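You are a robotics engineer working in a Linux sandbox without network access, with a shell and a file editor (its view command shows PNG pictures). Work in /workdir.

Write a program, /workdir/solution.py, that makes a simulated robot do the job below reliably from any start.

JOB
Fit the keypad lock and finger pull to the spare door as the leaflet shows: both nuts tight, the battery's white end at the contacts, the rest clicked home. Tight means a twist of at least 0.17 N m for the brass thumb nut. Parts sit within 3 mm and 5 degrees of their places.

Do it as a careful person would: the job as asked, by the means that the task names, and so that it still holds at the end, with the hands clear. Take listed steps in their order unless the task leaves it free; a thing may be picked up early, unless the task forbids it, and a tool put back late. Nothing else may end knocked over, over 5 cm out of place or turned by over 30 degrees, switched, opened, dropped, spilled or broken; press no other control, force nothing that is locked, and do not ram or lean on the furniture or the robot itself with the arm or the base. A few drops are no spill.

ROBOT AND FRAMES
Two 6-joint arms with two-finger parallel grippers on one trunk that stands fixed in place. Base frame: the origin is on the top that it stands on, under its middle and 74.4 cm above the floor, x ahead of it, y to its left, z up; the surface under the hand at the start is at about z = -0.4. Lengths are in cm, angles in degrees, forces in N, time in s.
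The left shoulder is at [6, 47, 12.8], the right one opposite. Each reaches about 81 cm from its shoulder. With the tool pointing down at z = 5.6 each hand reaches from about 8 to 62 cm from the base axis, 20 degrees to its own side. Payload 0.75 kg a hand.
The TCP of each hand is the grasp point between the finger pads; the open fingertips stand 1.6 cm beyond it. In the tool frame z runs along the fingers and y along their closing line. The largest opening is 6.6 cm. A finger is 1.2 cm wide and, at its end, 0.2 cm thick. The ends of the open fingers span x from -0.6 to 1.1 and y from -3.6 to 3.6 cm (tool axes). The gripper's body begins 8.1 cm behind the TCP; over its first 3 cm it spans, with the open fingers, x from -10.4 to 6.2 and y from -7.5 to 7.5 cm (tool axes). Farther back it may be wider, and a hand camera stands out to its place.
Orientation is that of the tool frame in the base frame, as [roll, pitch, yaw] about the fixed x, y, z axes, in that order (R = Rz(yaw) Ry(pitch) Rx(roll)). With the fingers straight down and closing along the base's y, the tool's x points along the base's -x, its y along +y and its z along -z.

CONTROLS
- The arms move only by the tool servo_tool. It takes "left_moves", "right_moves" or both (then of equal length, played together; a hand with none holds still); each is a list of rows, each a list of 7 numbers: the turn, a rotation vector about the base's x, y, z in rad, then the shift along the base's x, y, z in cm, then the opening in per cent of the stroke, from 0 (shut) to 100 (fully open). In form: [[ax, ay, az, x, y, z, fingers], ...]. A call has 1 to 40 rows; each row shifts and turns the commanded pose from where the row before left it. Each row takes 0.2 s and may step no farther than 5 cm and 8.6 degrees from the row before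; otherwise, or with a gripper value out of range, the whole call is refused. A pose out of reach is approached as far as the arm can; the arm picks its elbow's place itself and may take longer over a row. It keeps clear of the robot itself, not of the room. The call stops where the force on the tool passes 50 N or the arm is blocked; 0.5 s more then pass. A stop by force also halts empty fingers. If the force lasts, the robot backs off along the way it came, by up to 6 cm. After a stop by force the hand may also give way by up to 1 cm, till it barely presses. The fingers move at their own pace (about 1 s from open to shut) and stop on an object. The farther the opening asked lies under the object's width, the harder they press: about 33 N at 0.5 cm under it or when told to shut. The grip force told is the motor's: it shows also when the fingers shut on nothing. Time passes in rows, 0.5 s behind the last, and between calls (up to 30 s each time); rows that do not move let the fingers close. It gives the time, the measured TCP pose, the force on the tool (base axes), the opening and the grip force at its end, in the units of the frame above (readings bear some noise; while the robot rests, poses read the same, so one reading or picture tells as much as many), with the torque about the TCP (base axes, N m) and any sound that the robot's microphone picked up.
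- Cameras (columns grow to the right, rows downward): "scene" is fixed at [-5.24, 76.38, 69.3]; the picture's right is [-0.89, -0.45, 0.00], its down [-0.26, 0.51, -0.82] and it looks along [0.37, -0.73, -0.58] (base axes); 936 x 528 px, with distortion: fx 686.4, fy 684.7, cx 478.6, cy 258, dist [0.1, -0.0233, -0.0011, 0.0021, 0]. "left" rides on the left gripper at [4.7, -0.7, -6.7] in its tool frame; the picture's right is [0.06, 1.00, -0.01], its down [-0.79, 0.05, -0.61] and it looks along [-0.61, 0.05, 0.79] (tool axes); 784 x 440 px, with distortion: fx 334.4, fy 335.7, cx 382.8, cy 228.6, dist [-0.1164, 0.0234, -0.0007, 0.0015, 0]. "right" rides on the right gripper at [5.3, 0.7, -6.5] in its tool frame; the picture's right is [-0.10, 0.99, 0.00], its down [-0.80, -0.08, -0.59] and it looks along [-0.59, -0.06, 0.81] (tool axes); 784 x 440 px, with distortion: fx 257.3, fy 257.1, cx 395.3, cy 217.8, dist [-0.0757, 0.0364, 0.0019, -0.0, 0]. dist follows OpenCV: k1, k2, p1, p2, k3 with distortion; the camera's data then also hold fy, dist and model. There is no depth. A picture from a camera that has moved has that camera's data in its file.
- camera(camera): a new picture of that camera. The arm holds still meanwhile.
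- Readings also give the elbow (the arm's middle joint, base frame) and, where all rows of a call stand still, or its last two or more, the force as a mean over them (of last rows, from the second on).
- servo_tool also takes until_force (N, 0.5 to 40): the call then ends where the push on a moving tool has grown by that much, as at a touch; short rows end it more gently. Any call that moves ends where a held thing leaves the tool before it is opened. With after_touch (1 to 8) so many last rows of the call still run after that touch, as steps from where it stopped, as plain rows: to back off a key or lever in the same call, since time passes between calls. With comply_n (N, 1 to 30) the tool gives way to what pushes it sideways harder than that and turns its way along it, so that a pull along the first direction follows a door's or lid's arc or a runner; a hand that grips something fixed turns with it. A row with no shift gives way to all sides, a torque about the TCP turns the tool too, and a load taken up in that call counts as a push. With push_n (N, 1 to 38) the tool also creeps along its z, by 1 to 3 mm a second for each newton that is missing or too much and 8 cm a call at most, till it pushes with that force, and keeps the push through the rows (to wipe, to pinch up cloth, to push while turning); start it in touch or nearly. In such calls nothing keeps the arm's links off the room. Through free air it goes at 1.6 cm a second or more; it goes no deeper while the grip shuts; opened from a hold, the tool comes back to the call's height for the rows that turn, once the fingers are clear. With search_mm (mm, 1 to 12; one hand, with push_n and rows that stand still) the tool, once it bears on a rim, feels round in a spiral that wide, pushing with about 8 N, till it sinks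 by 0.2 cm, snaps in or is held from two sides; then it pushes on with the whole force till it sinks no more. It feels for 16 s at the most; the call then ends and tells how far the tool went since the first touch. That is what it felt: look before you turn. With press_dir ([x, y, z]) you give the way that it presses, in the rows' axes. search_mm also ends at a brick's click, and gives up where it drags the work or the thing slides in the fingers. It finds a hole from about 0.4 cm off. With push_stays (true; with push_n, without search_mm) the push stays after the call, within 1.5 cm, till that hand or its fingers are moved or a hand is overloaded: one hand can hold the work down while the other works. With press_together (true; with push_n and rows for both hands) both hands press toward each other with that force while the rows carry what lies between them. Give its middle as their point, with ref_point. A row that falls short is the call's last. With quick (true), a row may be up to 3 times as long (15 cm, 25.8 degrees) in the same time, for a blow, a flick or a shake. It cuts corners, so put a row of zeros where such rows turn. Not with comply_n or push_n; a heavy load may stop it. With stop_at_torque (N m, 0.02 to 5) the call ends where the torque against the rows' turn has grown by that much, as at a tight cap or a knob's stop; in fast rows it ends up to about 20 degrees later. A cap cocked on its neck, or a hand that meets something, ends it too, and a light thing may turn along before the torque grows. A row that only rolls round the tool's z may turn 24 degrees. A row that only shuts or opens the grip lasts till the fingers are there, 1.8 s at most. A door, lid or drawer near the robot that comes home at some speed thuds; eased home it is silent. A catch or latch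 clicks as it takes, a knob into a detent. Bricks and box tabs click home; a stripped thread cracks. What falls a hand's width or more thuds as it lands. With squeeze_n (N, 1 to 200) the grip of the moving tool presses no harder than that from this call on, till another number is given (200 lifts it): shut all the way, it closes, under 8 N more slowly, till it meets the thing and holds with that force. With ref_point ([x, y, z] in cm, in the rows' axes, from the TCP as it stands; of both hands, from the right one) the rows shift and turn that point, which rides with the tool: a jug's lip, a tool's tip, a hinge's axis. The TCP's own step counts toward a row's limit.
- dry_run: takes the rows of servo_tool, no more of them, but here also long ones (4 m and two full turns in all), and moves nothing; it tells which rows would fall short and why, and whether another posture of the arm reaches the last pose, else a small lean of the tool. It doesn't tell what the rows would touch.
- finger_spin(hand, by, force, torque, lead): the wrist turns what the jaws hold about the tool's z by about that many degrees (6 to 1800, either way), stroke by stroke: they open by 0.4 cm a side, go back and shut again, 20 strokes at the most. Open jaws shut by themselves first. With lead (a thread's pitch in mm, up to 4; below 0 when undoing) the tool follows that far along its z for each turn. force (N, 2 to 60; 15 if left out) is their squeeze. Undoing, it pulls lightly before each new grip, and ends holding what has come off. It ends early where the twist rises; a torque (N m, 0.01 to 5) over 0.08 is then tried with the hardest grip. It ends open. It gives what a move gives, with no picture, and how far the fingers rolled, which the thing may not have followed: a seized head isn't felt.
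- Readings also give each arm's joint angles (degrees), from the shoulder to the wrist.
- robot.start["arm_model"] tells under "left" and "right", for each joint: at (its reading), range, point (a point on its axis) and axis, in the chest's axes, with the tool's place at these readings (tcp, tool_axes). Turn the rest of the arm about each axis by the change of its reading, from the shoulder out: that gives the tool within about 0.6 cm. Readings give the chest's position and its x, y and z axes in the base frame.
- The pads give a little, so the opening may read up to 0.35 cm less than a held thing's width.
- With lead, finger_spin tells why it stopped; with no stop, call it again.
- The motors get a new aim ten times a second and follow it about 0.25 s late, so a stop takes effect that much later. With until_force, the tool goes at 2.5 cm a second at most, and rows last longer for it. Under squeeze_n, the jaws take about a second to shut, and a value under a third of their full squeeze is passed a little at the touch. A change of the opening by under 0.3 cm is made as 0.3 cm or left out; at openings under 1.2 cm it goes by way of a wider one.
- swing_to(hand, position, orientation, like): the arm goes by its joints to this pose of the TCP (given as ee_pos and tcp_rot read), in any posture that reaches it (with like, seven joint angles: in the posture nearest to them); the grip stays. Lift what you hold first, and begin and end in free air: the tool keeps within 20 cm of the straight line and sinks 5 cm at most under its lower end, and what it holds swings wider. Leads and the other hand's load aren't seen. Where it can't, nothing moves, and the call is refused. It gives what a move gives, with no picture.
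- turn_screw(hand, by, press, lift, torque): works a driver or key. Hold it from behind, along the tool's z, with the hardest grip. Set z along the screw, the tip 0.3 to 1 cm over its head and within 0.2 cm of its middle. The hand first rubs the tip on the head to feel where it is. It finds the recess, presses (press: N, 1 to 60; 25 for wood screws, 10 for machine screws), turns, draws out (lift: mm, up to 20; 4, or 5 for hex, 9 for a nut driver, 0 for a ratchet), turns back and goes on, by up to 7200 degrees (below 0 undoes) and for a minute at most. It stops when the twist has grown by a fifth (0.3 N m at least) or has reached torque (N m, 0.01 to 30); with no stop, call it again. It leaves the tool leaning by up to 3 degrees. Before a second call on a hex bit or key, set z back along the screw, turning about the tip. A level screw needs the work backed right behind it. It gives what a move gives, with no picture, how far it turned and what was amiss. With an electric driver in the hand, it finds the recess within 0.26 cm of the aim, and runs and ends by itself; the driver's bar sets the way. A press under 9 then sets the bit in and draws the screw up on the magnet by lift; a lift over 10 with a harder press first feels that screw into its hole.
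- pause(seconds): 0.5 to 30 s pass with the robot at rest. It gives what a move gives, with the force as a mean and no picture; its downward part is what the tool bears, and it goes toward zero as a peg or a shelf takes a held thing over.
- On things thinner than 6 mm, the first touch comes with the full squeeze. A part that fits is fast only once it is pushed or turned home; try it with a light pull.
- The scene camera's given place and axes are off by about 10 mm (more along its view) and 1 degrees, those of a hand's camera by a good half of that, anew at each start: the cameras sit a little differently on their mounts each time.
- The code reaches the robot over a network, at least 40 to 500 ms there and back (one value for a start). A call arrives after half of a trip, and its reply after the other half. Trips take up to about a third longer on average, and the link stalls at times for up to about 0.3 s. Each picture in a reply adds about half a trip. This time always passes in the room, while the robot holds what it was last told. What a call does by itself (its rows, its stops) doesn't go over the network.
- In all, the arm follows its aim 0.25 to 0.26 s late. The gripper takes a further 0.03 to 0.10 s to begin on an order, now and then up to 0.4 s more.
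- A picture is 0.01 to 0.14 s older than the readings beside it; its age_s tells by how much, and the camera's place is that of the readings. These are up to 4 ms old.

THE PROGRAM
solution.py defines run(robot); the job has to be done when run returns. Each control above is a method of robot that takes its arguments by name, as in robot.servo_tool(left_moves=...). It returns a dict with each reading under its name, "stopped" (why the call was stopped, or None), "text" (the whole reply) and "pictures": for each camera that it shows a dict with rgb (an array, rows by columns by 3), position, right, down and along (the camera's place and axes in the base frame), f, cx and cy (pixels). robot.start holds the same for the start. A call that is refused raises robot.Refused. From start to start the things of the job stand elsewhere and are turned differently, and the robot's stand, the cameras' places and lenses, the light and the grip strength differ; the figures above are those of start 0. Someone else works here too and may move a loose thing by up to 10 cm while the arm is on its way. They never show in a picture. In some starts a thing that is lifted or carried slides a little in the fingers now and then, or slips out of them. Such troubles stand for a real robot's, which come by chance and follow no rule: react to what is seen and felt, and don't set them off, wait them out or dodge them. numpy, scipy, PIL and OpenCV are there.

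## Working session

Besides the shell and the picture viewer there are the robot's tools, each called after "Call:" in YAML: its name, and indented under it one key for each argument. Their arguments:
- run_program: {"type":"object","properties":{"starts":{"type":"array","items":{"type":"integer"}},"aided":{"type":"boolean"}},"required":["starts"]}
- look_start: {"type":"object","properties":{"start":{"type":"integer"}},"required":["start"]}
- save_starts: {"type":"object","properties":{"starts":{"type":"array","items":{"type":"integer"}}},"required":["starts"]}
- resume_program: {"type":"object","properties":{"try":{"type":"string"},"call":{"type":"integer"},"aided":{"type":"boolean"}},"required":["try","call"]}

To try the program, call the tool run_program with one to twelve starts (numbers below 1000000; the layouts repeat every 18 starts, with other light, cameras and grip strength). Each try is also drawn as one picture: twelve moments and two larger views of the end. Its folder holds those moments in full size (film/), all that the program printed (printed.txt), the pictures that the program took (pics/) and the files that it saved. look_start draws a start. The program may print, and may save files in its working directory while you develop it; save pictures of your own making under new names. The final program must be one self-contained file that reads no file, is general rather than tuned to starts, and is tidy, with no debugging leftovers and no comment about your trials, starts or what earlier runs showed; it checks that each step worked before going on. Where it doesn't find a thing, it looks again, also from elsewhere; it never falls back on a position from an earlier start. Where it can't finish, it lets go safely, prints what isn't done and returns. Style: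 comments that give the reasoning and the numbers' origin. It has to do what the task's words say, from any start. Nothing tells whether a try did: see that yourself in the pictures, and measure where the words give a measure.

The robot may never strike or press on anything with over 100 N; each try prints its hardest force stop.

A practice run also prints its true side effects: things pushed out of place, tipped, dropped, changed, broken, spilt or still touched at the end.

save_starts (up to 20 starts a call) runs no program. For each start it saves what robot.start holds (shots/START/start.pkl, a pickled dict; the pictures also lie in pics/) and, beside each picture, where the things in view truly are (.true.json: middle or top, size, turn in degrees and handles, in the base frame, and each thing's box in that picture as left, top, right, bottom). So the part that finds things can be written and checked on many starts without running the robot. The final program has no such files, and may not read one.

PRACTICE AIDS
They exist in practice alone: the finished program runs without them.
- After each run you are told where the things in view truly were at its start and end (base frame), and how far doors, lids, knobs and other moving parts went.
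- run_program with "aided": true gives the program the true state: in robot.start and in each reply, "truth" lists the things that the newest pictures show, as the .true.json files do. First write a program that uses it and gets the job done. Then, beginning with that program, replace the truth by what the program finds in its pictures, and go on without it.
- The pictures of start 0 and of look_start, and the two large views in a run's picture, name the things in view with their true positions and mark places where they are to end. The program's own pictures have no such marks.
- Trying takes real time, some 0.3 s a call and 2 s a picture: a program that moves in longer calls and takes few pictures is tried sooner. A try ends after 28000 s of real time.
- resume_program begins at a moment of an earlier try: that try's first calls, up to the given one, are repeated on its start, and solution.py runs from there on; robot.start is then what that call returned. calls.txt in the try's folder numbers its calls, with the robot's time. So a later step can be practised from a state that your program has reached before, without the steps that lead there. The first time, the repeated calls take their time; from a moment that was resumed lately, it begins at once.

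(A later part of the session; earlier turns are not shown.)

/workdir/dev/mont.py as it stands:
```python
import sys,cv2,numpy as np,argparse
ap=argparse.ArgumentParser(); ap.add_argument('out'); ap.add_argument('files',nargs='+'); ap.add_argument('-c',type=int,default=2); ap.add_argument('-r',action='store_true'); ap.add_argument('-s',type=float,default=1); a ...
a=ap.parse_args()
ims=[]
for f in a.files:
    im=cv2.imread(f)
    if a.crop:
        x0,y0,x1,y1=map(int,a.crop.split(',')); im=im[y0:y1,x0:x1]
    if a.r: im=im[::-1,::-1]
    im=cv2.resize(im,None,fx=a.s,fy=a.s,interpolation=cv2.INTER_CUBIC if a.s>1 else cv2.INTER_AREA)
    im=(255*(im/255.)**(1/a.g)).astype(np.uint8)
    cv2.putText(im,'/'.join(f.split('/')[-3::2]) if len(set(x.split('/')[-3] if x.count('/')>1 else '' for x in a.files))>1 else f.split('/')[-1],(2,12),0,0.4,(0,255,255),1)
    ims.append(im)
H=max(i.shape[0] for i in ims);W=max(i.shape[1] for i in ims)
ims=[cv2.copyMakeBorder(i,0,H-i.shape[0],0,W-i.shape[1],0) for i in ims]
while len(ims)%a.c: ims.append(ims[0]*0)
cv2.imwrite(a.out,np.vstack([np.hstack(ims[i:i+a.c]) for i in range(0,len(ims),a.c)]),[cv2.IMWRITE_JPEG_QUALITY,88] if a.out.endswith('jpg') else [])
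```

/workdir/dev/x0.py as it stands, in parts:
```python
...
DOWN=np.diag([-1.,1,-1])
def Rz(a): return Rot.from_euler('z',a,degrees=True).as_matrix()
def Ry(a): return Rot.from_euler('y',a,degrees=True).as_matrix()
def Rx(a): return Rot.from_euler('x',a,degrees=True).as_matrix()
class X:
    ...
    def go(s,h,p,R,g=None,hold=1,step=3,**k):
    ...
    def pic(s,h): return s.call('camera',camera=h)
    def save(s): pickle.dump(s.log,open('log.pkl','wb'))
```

View /workdir/dev/m.jpg

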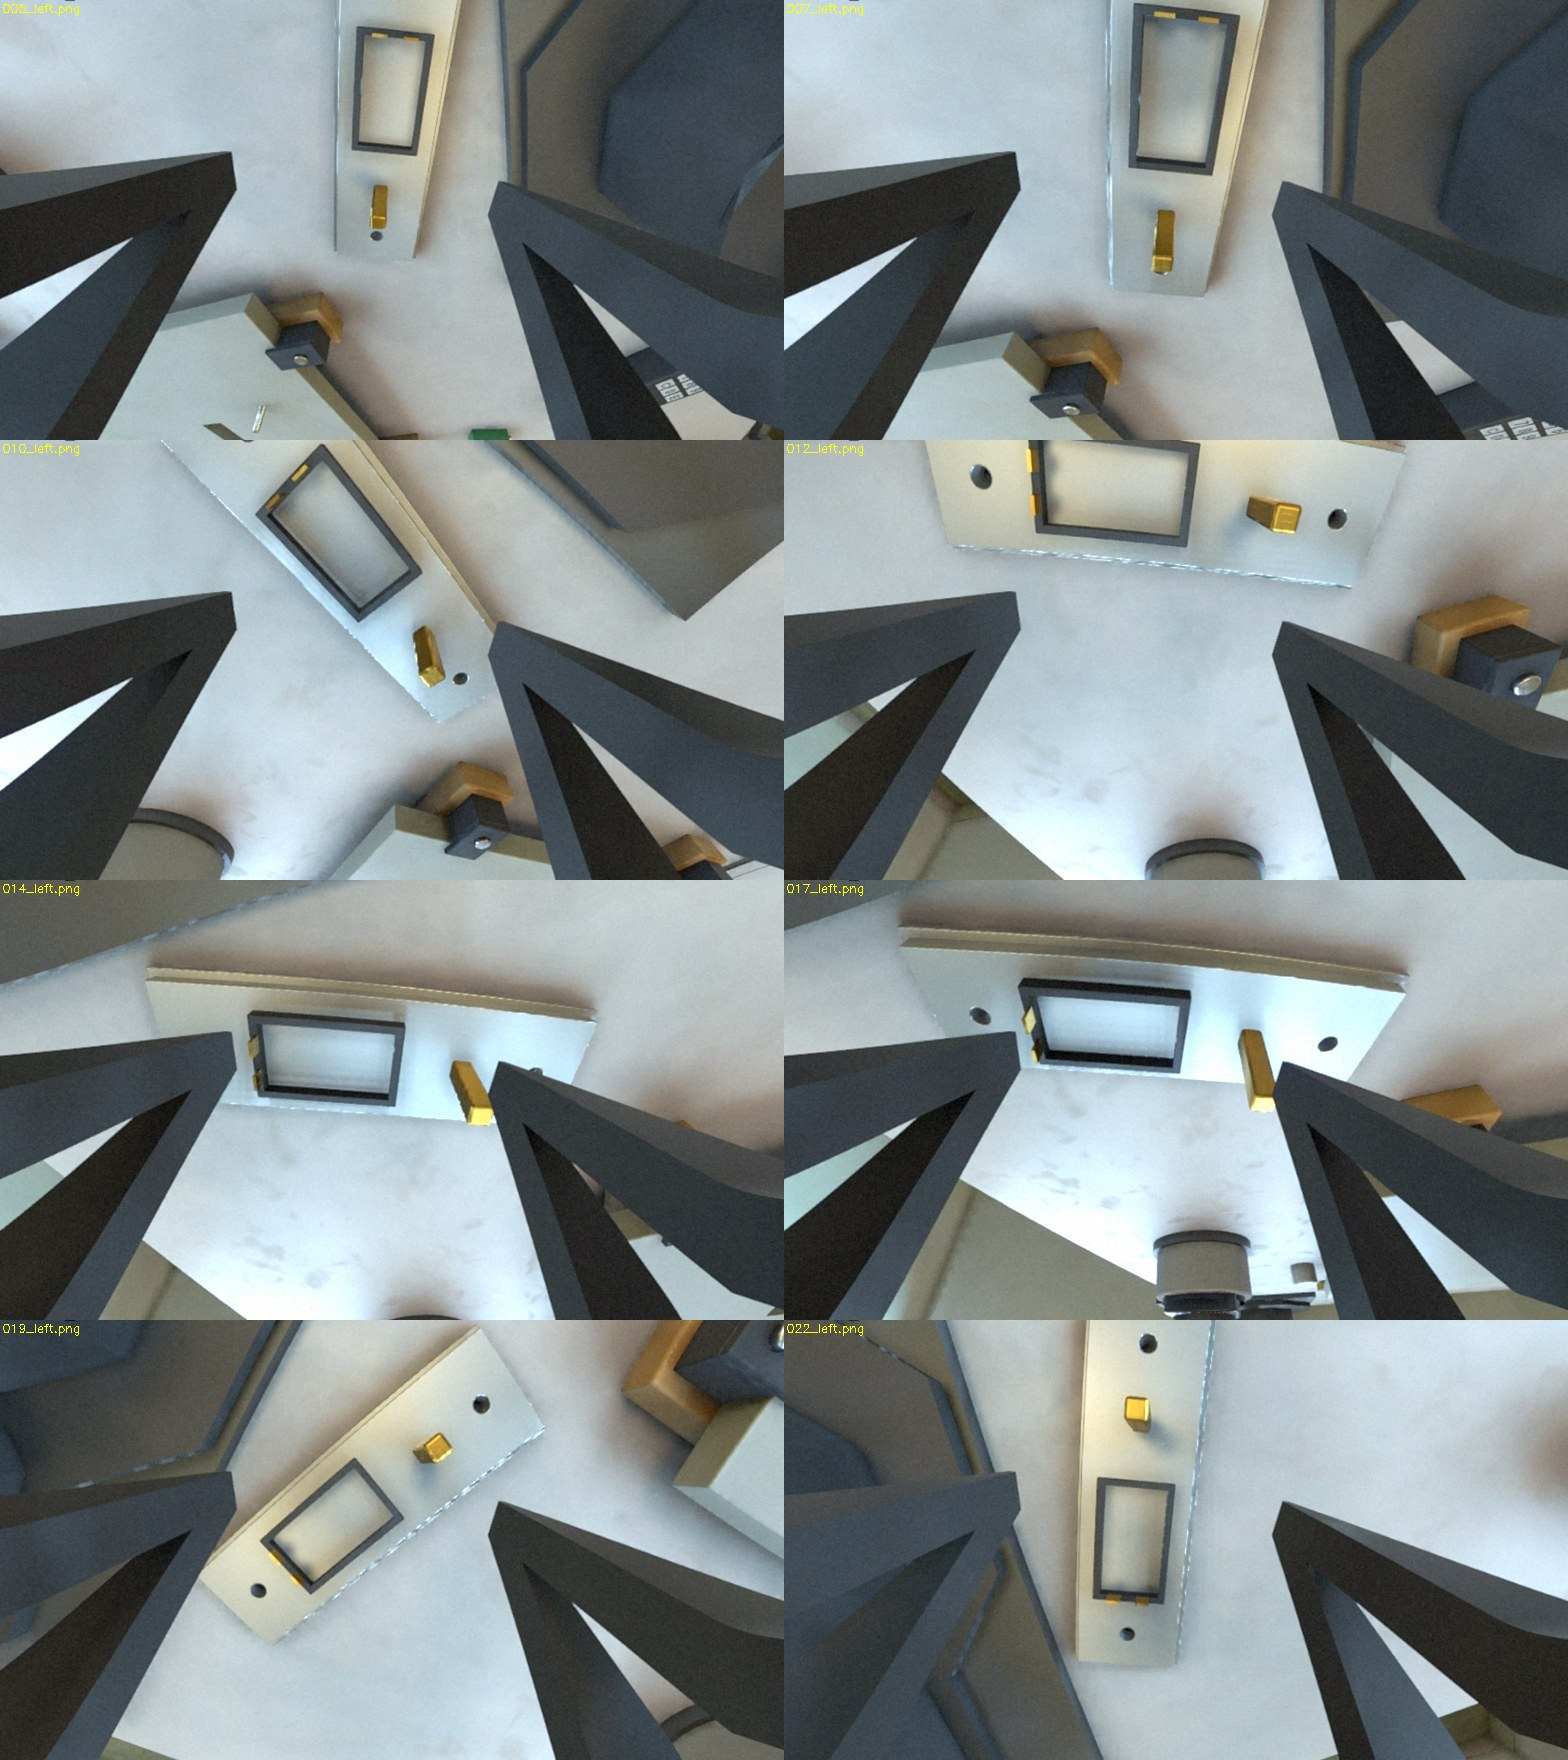

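View /workdir/dev/m2.jpg

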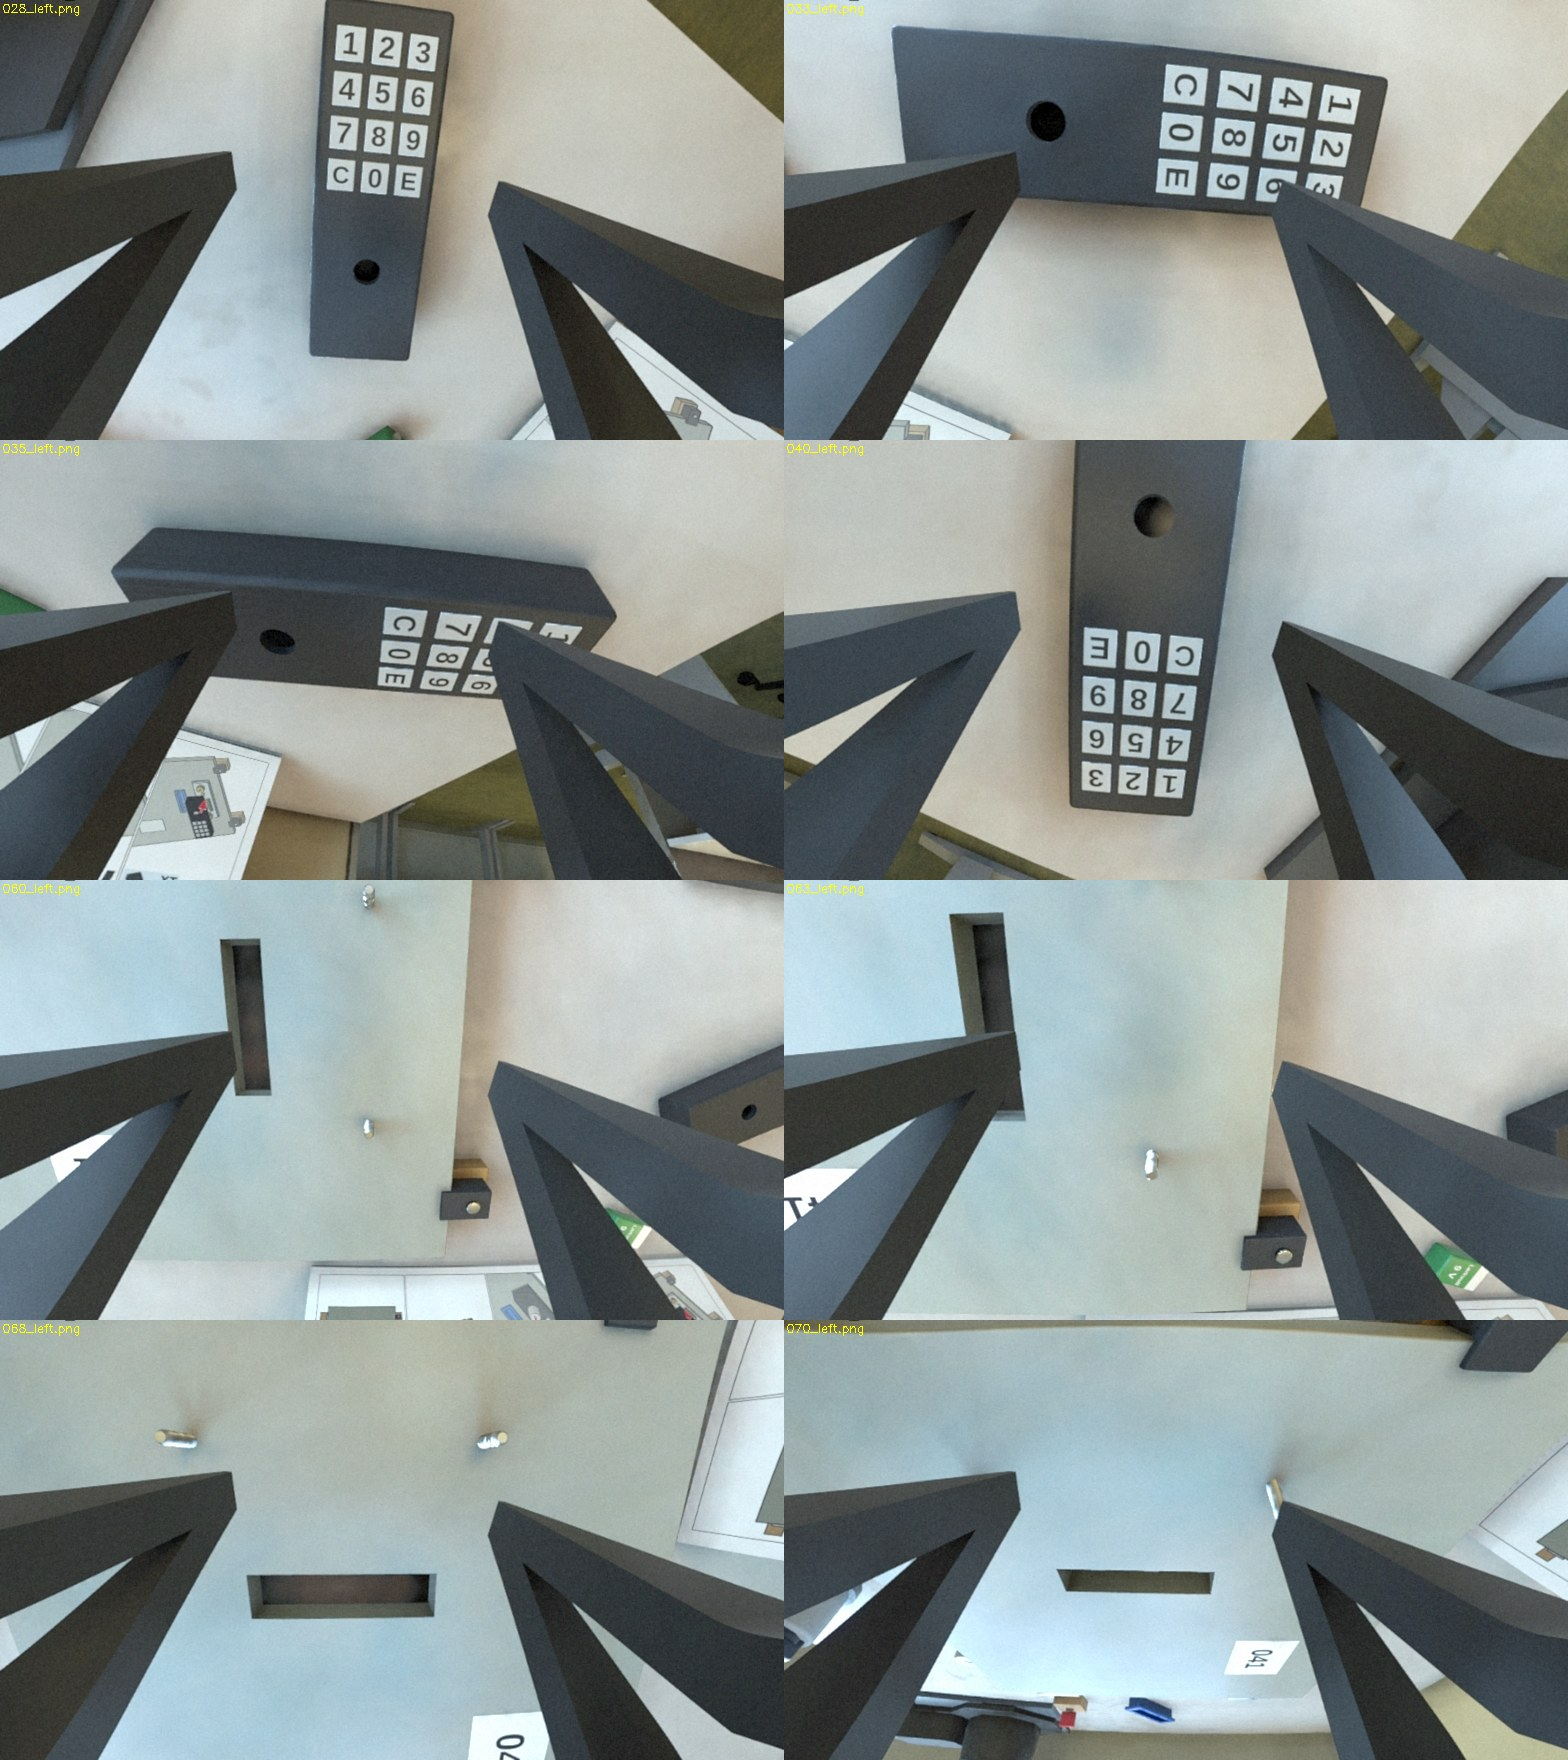

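View /workdir/dev/m3.jpg

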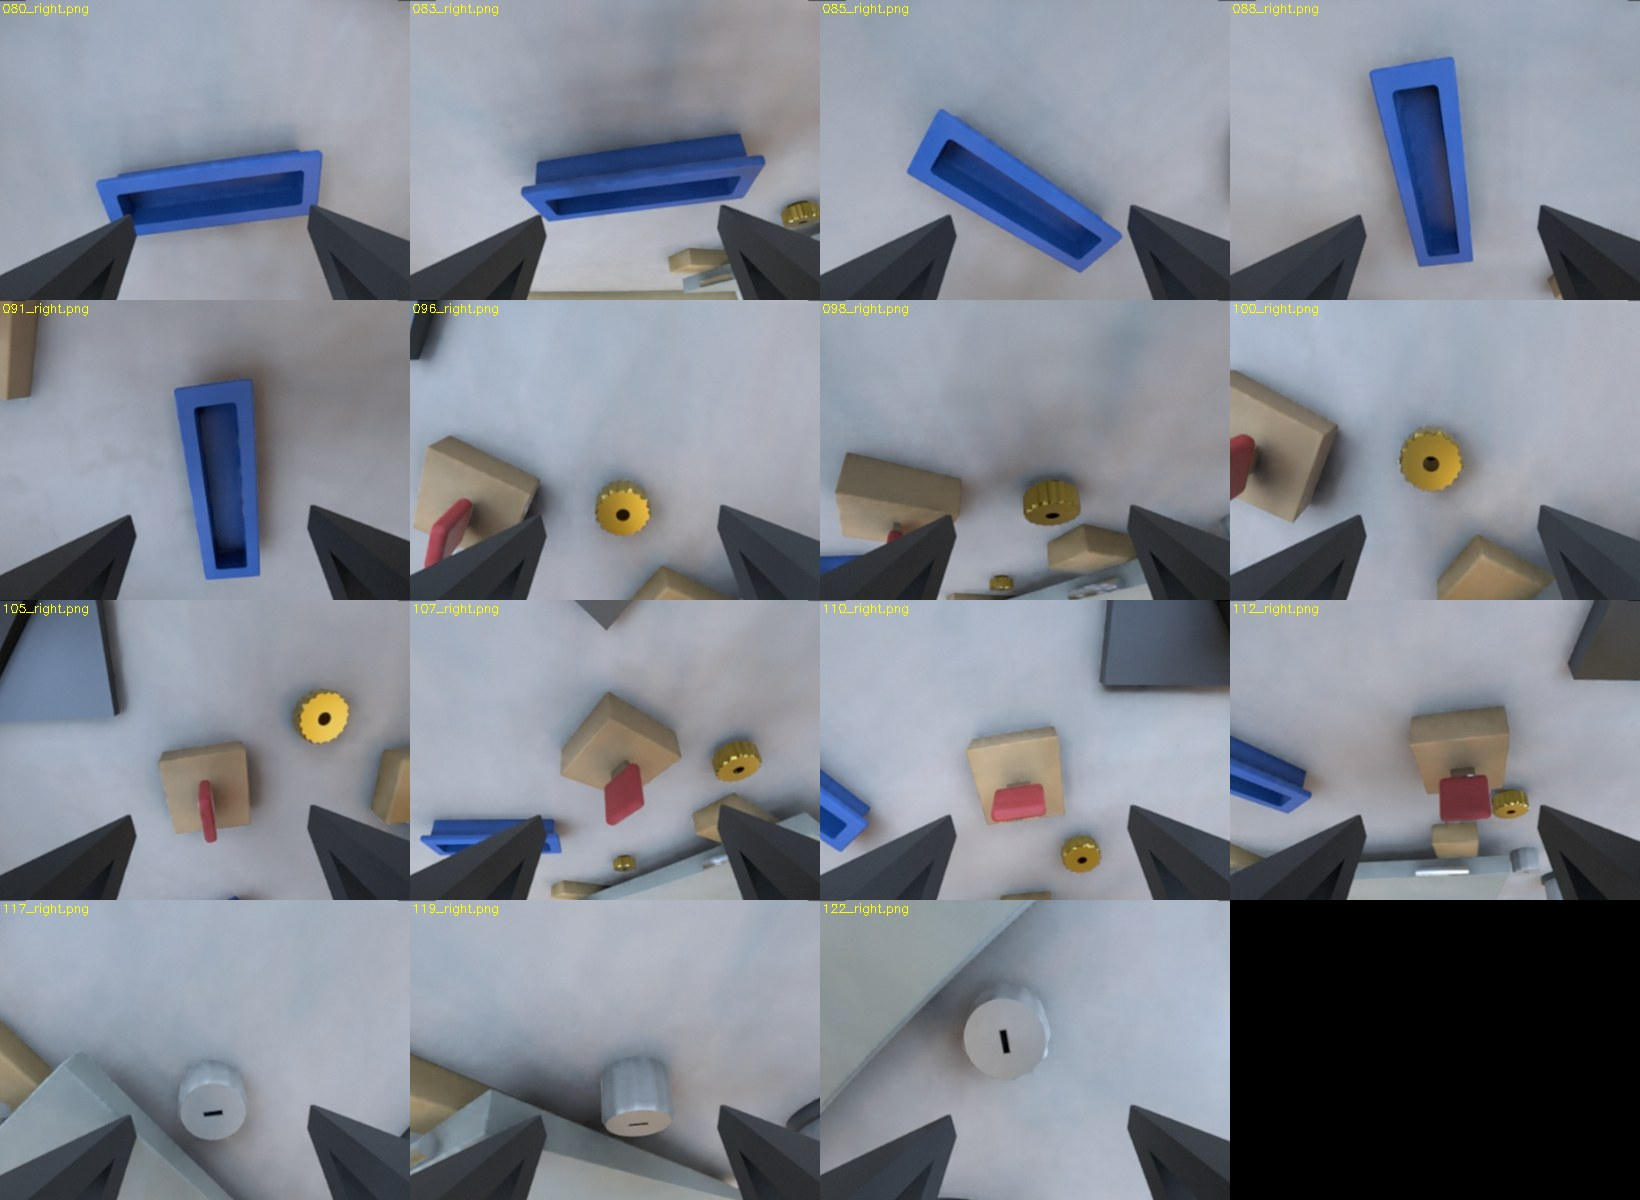

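```bash
cd /workdir; cat > dev/kin0.py <<'E'
import numpy as np,pickle
from scipy.spatial.transform import Rotation as Rot
from scipy.optimize import least_squares
np.set_printoptions(precision=3,suppress=True,linewidth=170)
def R(ax,a): return Rot.from_euler(ax,a).as_matrix()
def fk(h,q,L):
    s=1 if h=='left' else -1
    q=np.radians(q)[[0,1,3,4,5,6]]
    p=np.array([6,47*s,L[0]]); M=R('z',-s*q[0])@R('y',q[1])
    p=p+M@[L[1],0,L[2]]; M=M@R('y',q[2]-np.pi/2)@R('x',-s*q[3])
    p=p+M@[L[3],0,0]; M=M@R('y',q[4])@R('x',-s*q[5])
    p=p+M@[L[4],0,L[5]]
    return p,M@np.array([[0,0,1],[0,1,0],[-1,0,0.]])
log=pickle.load(open('runs/005_start4/log.pkl','rb'))
for h in('left','right'):
    D=[d for n,a,d,c in log if h+'_moves' in a]
    f=lambda L:np.array([fk(h,d[h+'_joint angles'],L)[0]-d[h+'_ee_pos'] for d in D]).ravel()
    r=least_squares(f,[12.8,5.955,30,30,20,0]); print(r.x,np.abs(r.fun).max(),r.fun.std())
    e=np.array([np.degrees(Rot.from_matrix(fk(h,d[h+'_joint angles'],r.x)[1].T@Rot.from_euler('xyz',d[h+'_tcp_rot'],degrees=True).as_matrix()).as_rotvec()) for d in D]); print(e.mean(0),e.std(0))
    out=[]
    for (n,a,d,c),(n2,a2,d2,c2) in zip(log,log[1:]):
        if h+'_moves' in a and n2=='camera':
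            p=d2['pictures'][h]; Rt=Rot.from_euler('xyz',d[h+'_tcp_rot'],degrees=True).as_matrix()
            Rc=np.array([p['right'],p['down'],p['along']]).T
            p2,R2=fk(h,d[h+'_joint angles'],r.x)
            out.append(np.r_[Rt.T@(p['position']-d[h+'_ee_pos']),np.degrees(Rot.from_matrix(Rt.T@Rc).as_rotvec()),R2.T@(p['position']-p2),np.degrees(Rot.from_matrix(R2.T@Rc).as_rotvec())])
    out=np.array(out); print(out.mean(0),out.std(0)); print(p)
print([ (d['right_ee_pos'],d['right_tcp_rot'],d['right_joint angles']) for n,a,d,c in log if 'left_moves' in a][:6])
E
python3 dev/kin0.py; head -8 runs/005_start4/calls.txt
```

```text
[12.813  5.946 29.985 30.007 19.962  0.009] 0.05499994332849134 0.021110506134932414
[-0.003 -0.045 -0.043] [0.048 0.051 0.045]
[  4.488  -0.215  -6.216 -27.596 -23.029  80.679   4.491  -0.221  -6.213 -27.638 -23.055  80.634] [0.015 0.022 0.016 0.065 0.074 0.036 0.02  0.023 0.02  0.072 0.084 0.039]
{'position': array([33.64, 16.58, 26.  ]), 'right': array([ 0.789, -0.614,  0.019]), 'down': array([-0.596, -0.757,  0.268]), 'along': array([-0.15 , -0.222, -0.963]), 'f': 319.4, 'cx': 390.8, 'cy': 233.2, 'fy': 320.0, 'dist': array([-0.101,  0.027, -0.   ,  0.001,  0.   ]), 'model': 'radial', 'age_s': 0.038}
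[12.777  5.957 30.028 30.001 19.972  0.007] 0.0693120762978161 0.024872786963572164
[ 0.003 -0.049  0.04 ] [0.06  0.057 0.045]
[  4.704   0.567  -6.432 -22.417 -29.879  91.685   4.711   0.569  -6.429 -22.457 -29.933  91.717] [0.022 0.012 0.024 0.055 0.044 0.044 0.028 0.02  0.027 0.052 0.045 0.061]
{'position': array([19.88, -9.73, 20.66]), 'right': array([ 0.091,  0.994, -0.056]), 'down': array([ 0.836, -0.045,  0.547]), 'along': array([ 0.541, -0.097, -0.835]), 'f': 267.5, 'cx': 397.7, 'cy': 226.0, 'fy': 267.4, 'dist': array([-0.099,  0.03 , -0.001,  0.   ,  0.   ]), 'model': 'radial', 'age_s': 0.05}
[([25.2, -29.95, 20.56], [179.5, 0.1, 179.9], [41.4, -19.4, 0.0, 114.3, 0.4, 84.7, 41.3]), ([25.2, -29.95, 20.56], [179.5, 0.1, 179.9], [41.4, -19.4, 0.0, 114.3, 0.4, 84.7, 41.3]), ([25.2, -29.96, 20.56], [179.5, 0.1, 179.9], [41.4, -19.4, 0.0, 114.3, 0.4, 84.7, 41.3]), ([25.2, -29.96, 20.56], [179.5, 0.1, 179.9], [41.4, -19.4, 0.0, 114.3, 0.4, 84.7, 41.3]), ([25.2, -29.96, 20.56], [179.5, 0.1, 179.9], [41.4, -19.4, 0.0, 114.3, 0.4, 84.7, 41.3]), ([25.2, -29.96, 20.56], [179.5, 0.1, 179.9], [41.4, -19.4, 0.0, 114.3, 0.4, 84.7, 41.3])]
1 2.7 s servo_tool
2 5.2 s servo_tool
3 7.4 s servo_tool
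4 7.8 s camera
5 9.3 s servo_tool
6 9.7 s camera
7 12.3 s servo_tool
8 12.8 s camera
```

Call:
save_starts:
  starts: [18,19,20,21,22,40,1804,900004]

```text
shots/18: start.pkl, pics/000_scene.true.json, pics/000_right.true.json, pics/000_left.true.json
shots/19: start.pkl, pics/000_scene.true.json, pics/000_right.true.json, pics/000_left.true.json
shots/20: start.pkl, pics/000_scene.true.json, pics/000_right.true.json, pics/000_left.true.json
shots/21: start.pkl, pics/000_scene.true.json, pics/000_right.true.json, pics/000_left.true.json
shots/22: start.pkl, pics/000_scene.true.json, pics/000_right.true.json, pics/000_left.true.json
shots/40: start.pkl, pics/000_scene.true.json, pics/000_right.true.json, pics/000_left.true.json
shots/1804: start.pkl, pics/000_scene.true.json, pics/000_right.true.json, pics/000_left.true.json
shots/900004: start.pkl, pics/000_scene.true.json, pics/000_right.true.json, pics/000_left.true.json
```

```bash
cd /workdir; python3 - <<'E'
import json,pickle,numpy as np,cv2
for s in (4,22,40,1804,900004):
    d=pickle.load(open(f'shots/{s}/start.pkl','rb'))
    t=json.load(open(f'shots/{s}/pics/000_scene.true.json'))['things']
    print(s,'L',d['left_ee_pos'],'scene',d['pictures']['scene']['position'],[ d['pictures'][c]['f'] for c in ('scene','left','right')])
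    print('   ',[(x['name'].split()[-1],x['centre'],x['size'][1],x['yaw']) for x in t])
E
python3 dev/mont.py dev/m.jpg shots/{18,19,20,21,22,40,1804,900004}/pics/000_{left,right}.png -c 4 -s 0.6
```

```text
4 L [32.7, 26.16, 28.18] scene [-25.34  74.99 124.37] [709.4, 319.4, 267.5]
    [('plate', [3.3, 30.0, 1.3], 17.4, 71.0), ('pull', [33.8, -32.7, 0.1], 10.2, -142.0), ('nut', [16.9, -26.1, -0.2], 2.5, -14.0), ('nut', [33.4, -18.4, -0.2], 2.5, -9.0), ('battery', [42.5, 33.7, -0.1], 4.8, -15.0), ('cover', [31.4, 49.0, 0.6], 17.4, 30.0), ('knob', [12.1, -12.8, 0.3], 3.2, -113.0), ('key', [20.8, -31.8, 1.7], 2.4, 97.0), ('leaflet', [60.2, 32.0, 11.8], 18.5, -87.0), ('stand', [20.8, -31.8, 0.0], 4.4, -83.0)]
22 L [34.24, 31.23, 30.04] scene [-45.98 100.51  89.19] [723.7, 316.0, 245.9]
    [('plate', [3.3, 30.0, 1.3], 17.4, 71.0), ('pull', [33.8, -32.7, 0.1], 10.2, -142.0), ('nut', [16.9, -26.1, -0.2], 2.5, -14.0), ('nut', [33.4, -18.4, -0.2], 2.5, -9.0), ('battery', [42.5, 33.7, -0.1], 4.8, -15.0), ('cover', [31.4, 49.0, 0.6], 17.4, 30.0), ('knob', [12.1, -12.8, 0.3], 3.2, -113.0), ('key', [20.8, -31.8, 1.7], 2.4, 97.0), ('leaflet', [60.2, 32.0, 11.8], 18.5, -87.0), ('stand', [20.8, -31.8, 0.0], 4.4, -83.0)]
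40 L [31.42, 27.73, 32.06] scene [-11.85  82.26  74.53] [587.9, 342.4, 266.4]
    [('plate', [3.3, 30.0, 1.3], 17.4, 71.0), ('pull', [33.8, -32.7, 0.1], 10.2, -142.0), ('nut', [16.9, -26.1, -0.2], 2.5, -14.0), ('nut', [33.4, -18.4, -0.2], 2.5, -9.0), ('battery', [42.5, 33.7, -0.1], 4.8, -15.0), ('cover', [31.4, 49.0, 0.6], 17.4, 30.0), ('knob', [12.1, -12.8, 0.3], 3.2, -113.0), ('key', [20.8, -31.8, 1.7], 2.4, 97.0), ('stand', [20.8, -31.8, 0.0], 4.4, -83.0), ('leaflet', [60.2, 32.0, 11.8], 18.5, -87.0)]
1804 L [34.44, 23.73, 25.5] scene [-14.47  54.95  97.62] [594.7, 243.3, 291.0]
    [('plate', [3.3, 30.0, 1.3], 17.4, 71.0), ('pull', [33.8, -32.7, 0.1], 10.2, -142.0), ('nut', [16.9, -26.1, -0.2], 2.5, -14.0), ('nut', [33.4, -18.4, -0.2], 2.5, -9.0), ('battery', [42.5, 33.7, -0.1], 4.8, -15.0), ('cover', [31.4, 49.0, 0.6], 17.4, 30.0), ('knob', [12.1, -12.8, 0.3], 3.2, -113.0), ('key', [20.8, -31.8, 1.7], 2.4, 97.0), ('leaflet', [60.2, 32.0, 11.8], 18.5, -87.0), ('stand', [20.8, -31.8, 0.0], 4.4, -83.0)]
900004 L [27.41, 22.52, 29.99] scene [-6.59 66.23 92.8 ] [543.4, 266.5, 319.2]
    [('plate', [3.3, 30.0, 1.3], 17.4, 71.0), ('pull', [33.8, -32.7, 0.1], 10.2, -142.0), ('nut', [16.9, -26.1, -0.2], 2.5, -14.0), ('nut', [33.4, -18.4, -0.2], 2.5, -9.0), ('battery', [42.5, 33.7, -0.1], 4.8, -15.0), ('cover', [31.4, 49.0, 0.6], 17.4, 30.0), ('knob', [12.1, -12.8, 0.3], 3.2, -113.0), ('key', [20.8, -31.8, 1.7], 2.4, 97.0), ('stand', [20.8, -31.8, 0.0], 4.4, -83.0), ('leaflet', [60.2, 32.0, 11.8], 18.5, -87.0)]
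```

View /workdir/dev/m.jpg

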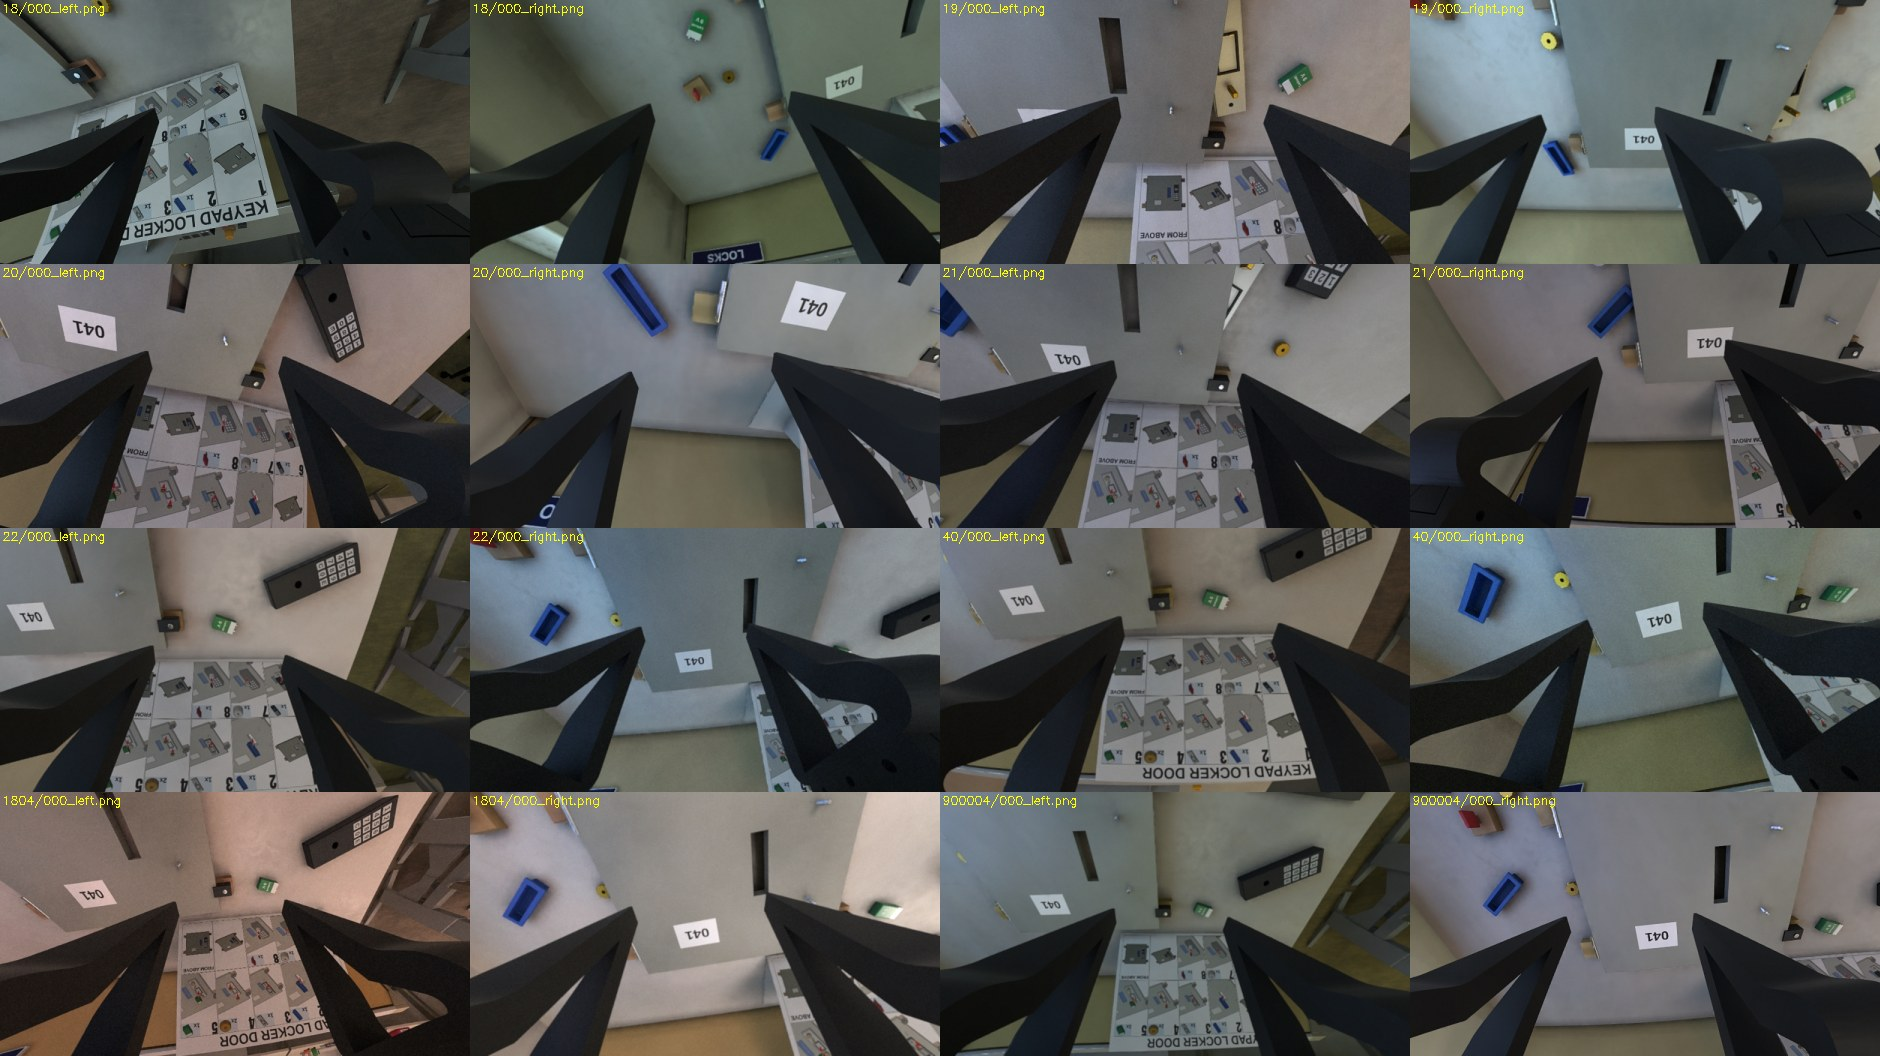

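```bash
cd /workdir
cat dev/x0.py - > solution.py <<'E'
def run(robot):
    x=X(robot)
    try:
        S={'left':1,'right':-1}
        for h,s in S.items():
            x.go(h,[30,30*s,32],DOWN); x.pic(h)
        for h,s in S.items():
            x.go(h,[42,32*s,32],DOWN,g=0); x.pic(h)
            x.go(h,[26,38*s,32],DOWN); x.pic(h)
            x.go(h,[26,14*s,28],DOWN); x.pic(h)
            x.go(h,[32,16*s,28],Rz(-70*s)@DOWN); x.pic(h)
            x.go(h,[14,24*s,30],Rz(-40*s)@DOWN,g=50); x.pic(h)
            x.go(h,[4,24*s,30],DOWN,g=0); x.pic(h)
        x.pic('scene')
    finally: x.save()
E
```

```text
(no output)
```

Call:
run_program:
  starts: [0,1,2,6,9,15]
  aided: true

```text
start 0: the program ran to its end; ended at 45 s after 29 calls; force stops 0; side effects: none; picture: runs/007_start0/film.png
truly, at the start (base frame, cm): lock plate middle [16.9, 31.3, 1.8], turned -61.0 degrees; blue finger pull middle [64.1, -20.5, 0.6], turned -114.0 degrees; brass thumb nut middle [43.7, -30.5, 0.3], turned -1.0 degrees; brass thumb nut middle [33.1, 27.3, 0.3], turned -107.0 degrees; green block battery middle [33.2, -35.2, 0.5], turned -122.0 degrees; keypad cover middle [2.9, 12.4, 1.2], turned 103.0 degrees; silver lock knob middle [21.4, -27.4, 0.9], turned -69.0 degrees; red master key middle [45.3, -37.5, 2.3], turned -71.0 degrees; keypad lock leaflet middle [58.6, 32.6, 13.1], turned -75.0 degrees; key stand middle [45.3, -37.5, 0.5], turned -67.0 degrees
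truly, at the end (base frame, cm): lock plate middle [16.9, 31.3, 1.8], turned -61.0 degrees; blue finger pull middle [64.1, -20.5, 0.6], turned -114.0 degrees; brass thumb nut middle [43.7, -30.5, 0.3], turned -1.0 degrees; brass thumb nut middle [33.1, 27.3, 0.3], turned -107.0 degrees; green block battery middle [33.2, -35.2, 0.5], turned -122.0 degrees; keypad cover middle [2.9, 12.4, 1.2], turned 103.0 degrees; silver lock knob middle [21.4, -27.4, 0.9], turned -69.0 degrees; red master key middle [45.3, -37.5, 2.3], turned -71.0 degrees

start 1: the program ran to its end; ended at 36 s after 29 calls; force stops 0; side effects: none; picture: runs/007_start1/film.png
truly, at the start (base frame, cm): lock plate middle [37.4, 15.1, 1.5], turned 105.0 degrees; blue finger pull middle [53.2, -31.8, 0.3], turned -78.0 degrees; brass thumb nut middle [9.6, -24.1, 0.0], turned 8.0 degrees; brass thumb nut middle [28.8, -26.9, 0.0], turned 20.0 degrees; green block battery middle [39.2, 26.5, 0.2], turned -137.0 degrees; keypad cover middle [8.2, 29.9, 0.9], turned 130.0 degrees; silver lock knob middle [14.4, -26.9, 0.6], turned -179.0 degrees; red master key middle [22.3, -43.3, 2.0], turned 77.0 degrees; key stand middle [22.3, -43.3, 0.2], turned -103.0 degrees; keypad lock leaflet middle [66.3, 22.7, 13.6], turned -91.0 degrees
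truly, at the end (base frame, cm): lock plate middle [37.4, 15.1, 1.5], turned 105.0 degrees; blue finger pull middle [53.2, -31.8, 0.3], turned -78.0 degrees; brass thumb nut middle [9.6, -24.1, 0.0], turned 8.0 degrees; brass thumb nut middle [28.8, -26.9, 0.0], turned 20.0 degrees; green block battery middle [39.2, 26.5, 0.2], turned -137.0 degrees; keypad cover middle [8.2, 29.9, 0.9], turned 130.0 degrees; silver lock knob middle [14.4, -26.9, 0.6], turned -179.0 degrees; red master key middle [22.3, -43.3, 2.0], turned 77.0 degrees; key stand middle [22.3, -43.3, 0.2], turned -103.0 degrees

start 2: the program ran to its end; ended at 32 s after 29 calls; force stops 0; side effects: none; picture: runs/007_start2/film.png
truly, at the start (base frame, cm): lock plate middle [34.3, 3.2, 1.7], turned -45.0 degrees; blue finger pull middle [38.6, -36.8, 0.5], turned -64.0 degrees; brass thumb nut middle [6.8, -15.1, 0.2], turned -98.0 degrees; brass thumb nut middle [10.3, -22.0, 0.2], turned 147.0 degrees; green block battery middle [22.0, -36.9, 0.4], turned 81.0 degrees; keypad cover middle [36.5, 23.8, 1.1], turned -47.0 degrees; silver lock knob middle [52.6, 23.1, 0.8], turned 144.0 degrees; red master key middle [12.1, -34.8, 2.2], turned 63.0 degrees; keypad lock leaflet middle [64.9, 5.2, 13.2], turned -107.0 degrees; key stand middle [12.1, -34.8, 0.4], turned -117.0 degrees
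truly, at the end (base frame, cm): lock plate middle [34.3, 3.2, 1.7], turned -45.0 degrees; blue finger pull middle [38.6, -36.8, 0.5], turned -64.0 degrees; brass thumb nut middle [6.8, -15.1, 0.2], turned -98.0 degrees; brass thumb nut middle [10.3, -22.0, 0.2], turned 147.0 degrees; green block battery middle [22.0, -36.9, 0.4], turned 81.0 degrees; keypad cover middle [36.5, 23.8, 1.1], turned -47.0 degrees; silver lock knob middle [52.6, 23.1, 0.8], turned 144.0 degrees; red master key middle [12.1, -34.8, 2.2], turned 63.0 degrees; key stand middle [12.1, -34.8, 0.4], turned -117.0 degrees

start 6: the program ran to its end; ended at 38 s after 29 calls; force stops 0; side effects: none; picture: runs/007_start6/film.png
truly, at the start (base frame, cm): lock plate middle [35.5, 7.6, 1.5], turned 130.0 degrees; blue finger pull middle [35.5, -50.4, 0.3], turned -7.0 degrees; brass thumb nut middle [4.6, -18.4, 0.0], turned 93.0 degrees; brass thumb nut middle [15.5, -29.5, 0.0], turned 38.0 degrees; green block battery middle [55.1, 12.1, 0.2], turned 16.0 degrees; keypad cover middle [40.5, 27.6, 0.9], turned 26.0 degrees; silver lock knob middle [20.0, -45.3, 0.6], turned -48.0 degrees; red master key middle [28.8, -40.3, 2.0], turned 90.0 degrees; key stand middle [28.8, -40.3, 0.2], turned -90.0 degrees; keypad lock leaflet middle [67.8, -2.3, 12.8], turned -100.0 degrees
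truly, at the end (base frame, cm): lock plate middle [35.5, 7.6, 1.5], turned 130.0 degrees; blue finger pull middle [35.5, -50.4, 0.3], turned -7.0 degrees; brass thumb nut middle [4.6, -18.4, 0.0], turned 93.0 degrees; brass thumb nut middle [15.5, -29.5, 0.0], turned 38.0 degrees; green block battery middle [55.1, 12.1, 0.2], turned 16.0 degrees; keypad cover middle [40.5, 27.6, 0.9], turned 26.0 degrees; silver lock knob middle [20.0, -45.3, 0.6], turned -48.0 degrees; red master key middle [28.8, -40.3, 2.0], turned 90.0 degrees; key stand middle [28.8, -40.3, 0.2], turned -90.0 degrees

start 9: the program ran to its end; ended at 36 s after 29 calls; force stops 0; side effects: none; picture: runs/007_start9/film.png
truly, at the start (base frame, cm): lock plate middle [36.9, 7.3, 2.2], turned 155.0 degrees; blue finger pull middle [40.6, -43.1, 1.0], turned 153.0 degrees; brass thumb nut middle [58.1, 14.5, 0.7], turned -59.0 degrees; brass thumb nut middle [9.2, -26.3, 0.7], turned 114.0 degrees; green block battery middle [29.3, -29.1, 0.9], turned -30.0 degrees; keypad cover middle [27.9, 27.4, 1.5], turned -103.0 degrees; silver lock knob middle [19.2, -46.7, 1.2], turned 23.0 degrees; red master key middle [29.1, -40.3, 2.6], turned 121.0 degrees; key stand middle [29.1, -40.3, 0.9], turned -61.0 degrees
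truly, at the end (base frame, cm): lock plate middle [36.9, 7.3, 2.2], turned 155.0 degrees; blue finger pull middle [40.6, -43.1, 1.0], turned 153.0 degrees; brass thumb nut middle [58.1, 14.5, 0.7], turned -59.0 degrees; brass thumb nut middle [9.2, -26.3, 0.7], turned 114.0 degrees; green block battery middle [29.3, -29.1, 0.9], turned -30.0 degrees; keypad cover middle [27.9, 27.4, 1.5], turned -103.0 degrees; silver lock knob middle [19.2, -46.7, 1.2], turned 23.0 degrees; red master key middle [29.1, -40.3, 2.6], turned 121.0 degrees; key stand middle [29.1, -40.3, 0.9], turned -61.0 degrees

start 15: the program ran to its end; ended at 33 s after 29 calls; force stops 0; side effects: none; picture: runs/007_start15/film.png
truly, at the start (base frame, cm): lock plate middle [45.9, 44.1, 1.5], turned 177.0 degrees; blue finger pull middle [35.7, -27.6, 0.3], turned 76.0 degrees; brass thumb nut middle [13.7, -16.3, 0.0], turned 178.0 degrees; brass thumb nut middle [48.4, 27.4, 0.0], turned 25.0 degrees; green block battery middle [33.7, -36.6, 0.2], turned -154.0 degrees; keypad cover middle [36.8, 17.3, 0.9], turned -90.0 degrees; silver lock knob middle [38.5, -40.2, 0.6], turned 146.0 degrees; red master key middle [44.2, -44.1, 2.0], turned 120.0 degrees; key stand middle [44.2, -44.1, 0.2], turned -60.0 degrees; keypad lock leaflet middle [67.3, 9.9, 12.7], turned -89.0 degrees
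truly, at the end (base frame, cm): lock plate middle [45.9, 44.1, 1.5], turned 177.0 degrees; blue finger pull middle [35.7, -27.6, 0.3], turned 76.0 degrees; brass thumb nut middle [13.7, -16.3, 0.0], turned 178.0 degrees; brass thumb nut middle [48.4, 27.4, 0.0], turned 25.0 degrees; green block battery middle [33.7, -36.6, 0.2], turned -154.0 degrees; keypad cover middle [36.8, 17.3, 0.9], turned -90.0 degrees; silver lock knob middle [38.5, -40.2, 0.6], turned 146.0 degrees; red master key middle [44.2, -44.1, 2.0], turned 120.0 degrees
```

```bash
cd /workdir; P=($(ls runs/007_start1/pics/*.png | tail -n +4)); python3 dev/mont.py dev/m.jpg ${P[@]} -c 3 -s 0.7 -g 1.2
```

```text
(no output)
```

View /workdir/dev/m.jpg

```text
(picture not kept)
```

```bash
cd /workdir; python3 - <<'E'
import cv2,numpy as np,glob
d='runs/005_start4/pics/'
print([f.split('/')[-1][:-4] for f in sorted(glob.glob(d+'*.png'))])
def c(n,x,y,w=100,s=4): return cv2.resize(cv2.imread(d+n+'.png')[y:y+w,x:x+w],(400,400),interpolation=cv2.INTER_CUBIC)
L=[c('017_left',100,30),c('017_left',180,90),c('012_left',470,30),c('068_left',130,70),c('070_left',440,130),c('044_left',310,60,160),c('047_left',310,60,160),c('049_left',310,60,160),c('112_right',365,130),c('122_right',325,85),c('100_right',340,110),c('098_right',375,150)]
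cv2.imwrite('dev/m.jpg',np.vstack([np.hstack(L[i:i+4]) for i in (0,4,8)]))
E
```

```text
['000_left', '000_right', '000_scene', '005_left', '007_left', '010_left', '012_left', '014_left', '017_left', '019_left', '022_left', '028_left', '030_left', '033_left', '035_left', '038_left', '040_left', '044_left', '047_left', '049_left', '052_left', '054_left', '058_left', '060_left', '063_left', '065_left', '068_left', '070_left', '073_left', '075_left', '080_right', '083_right', '085_right', '088_right', '091_right', '096_right', '098_right', '100_right', '105_right', '107_right', '110_right', '112_right', '117_right', '119_right', '122_right', '125_right', '128_right', '130_right', '132_right', '134_right', '135_right']
```

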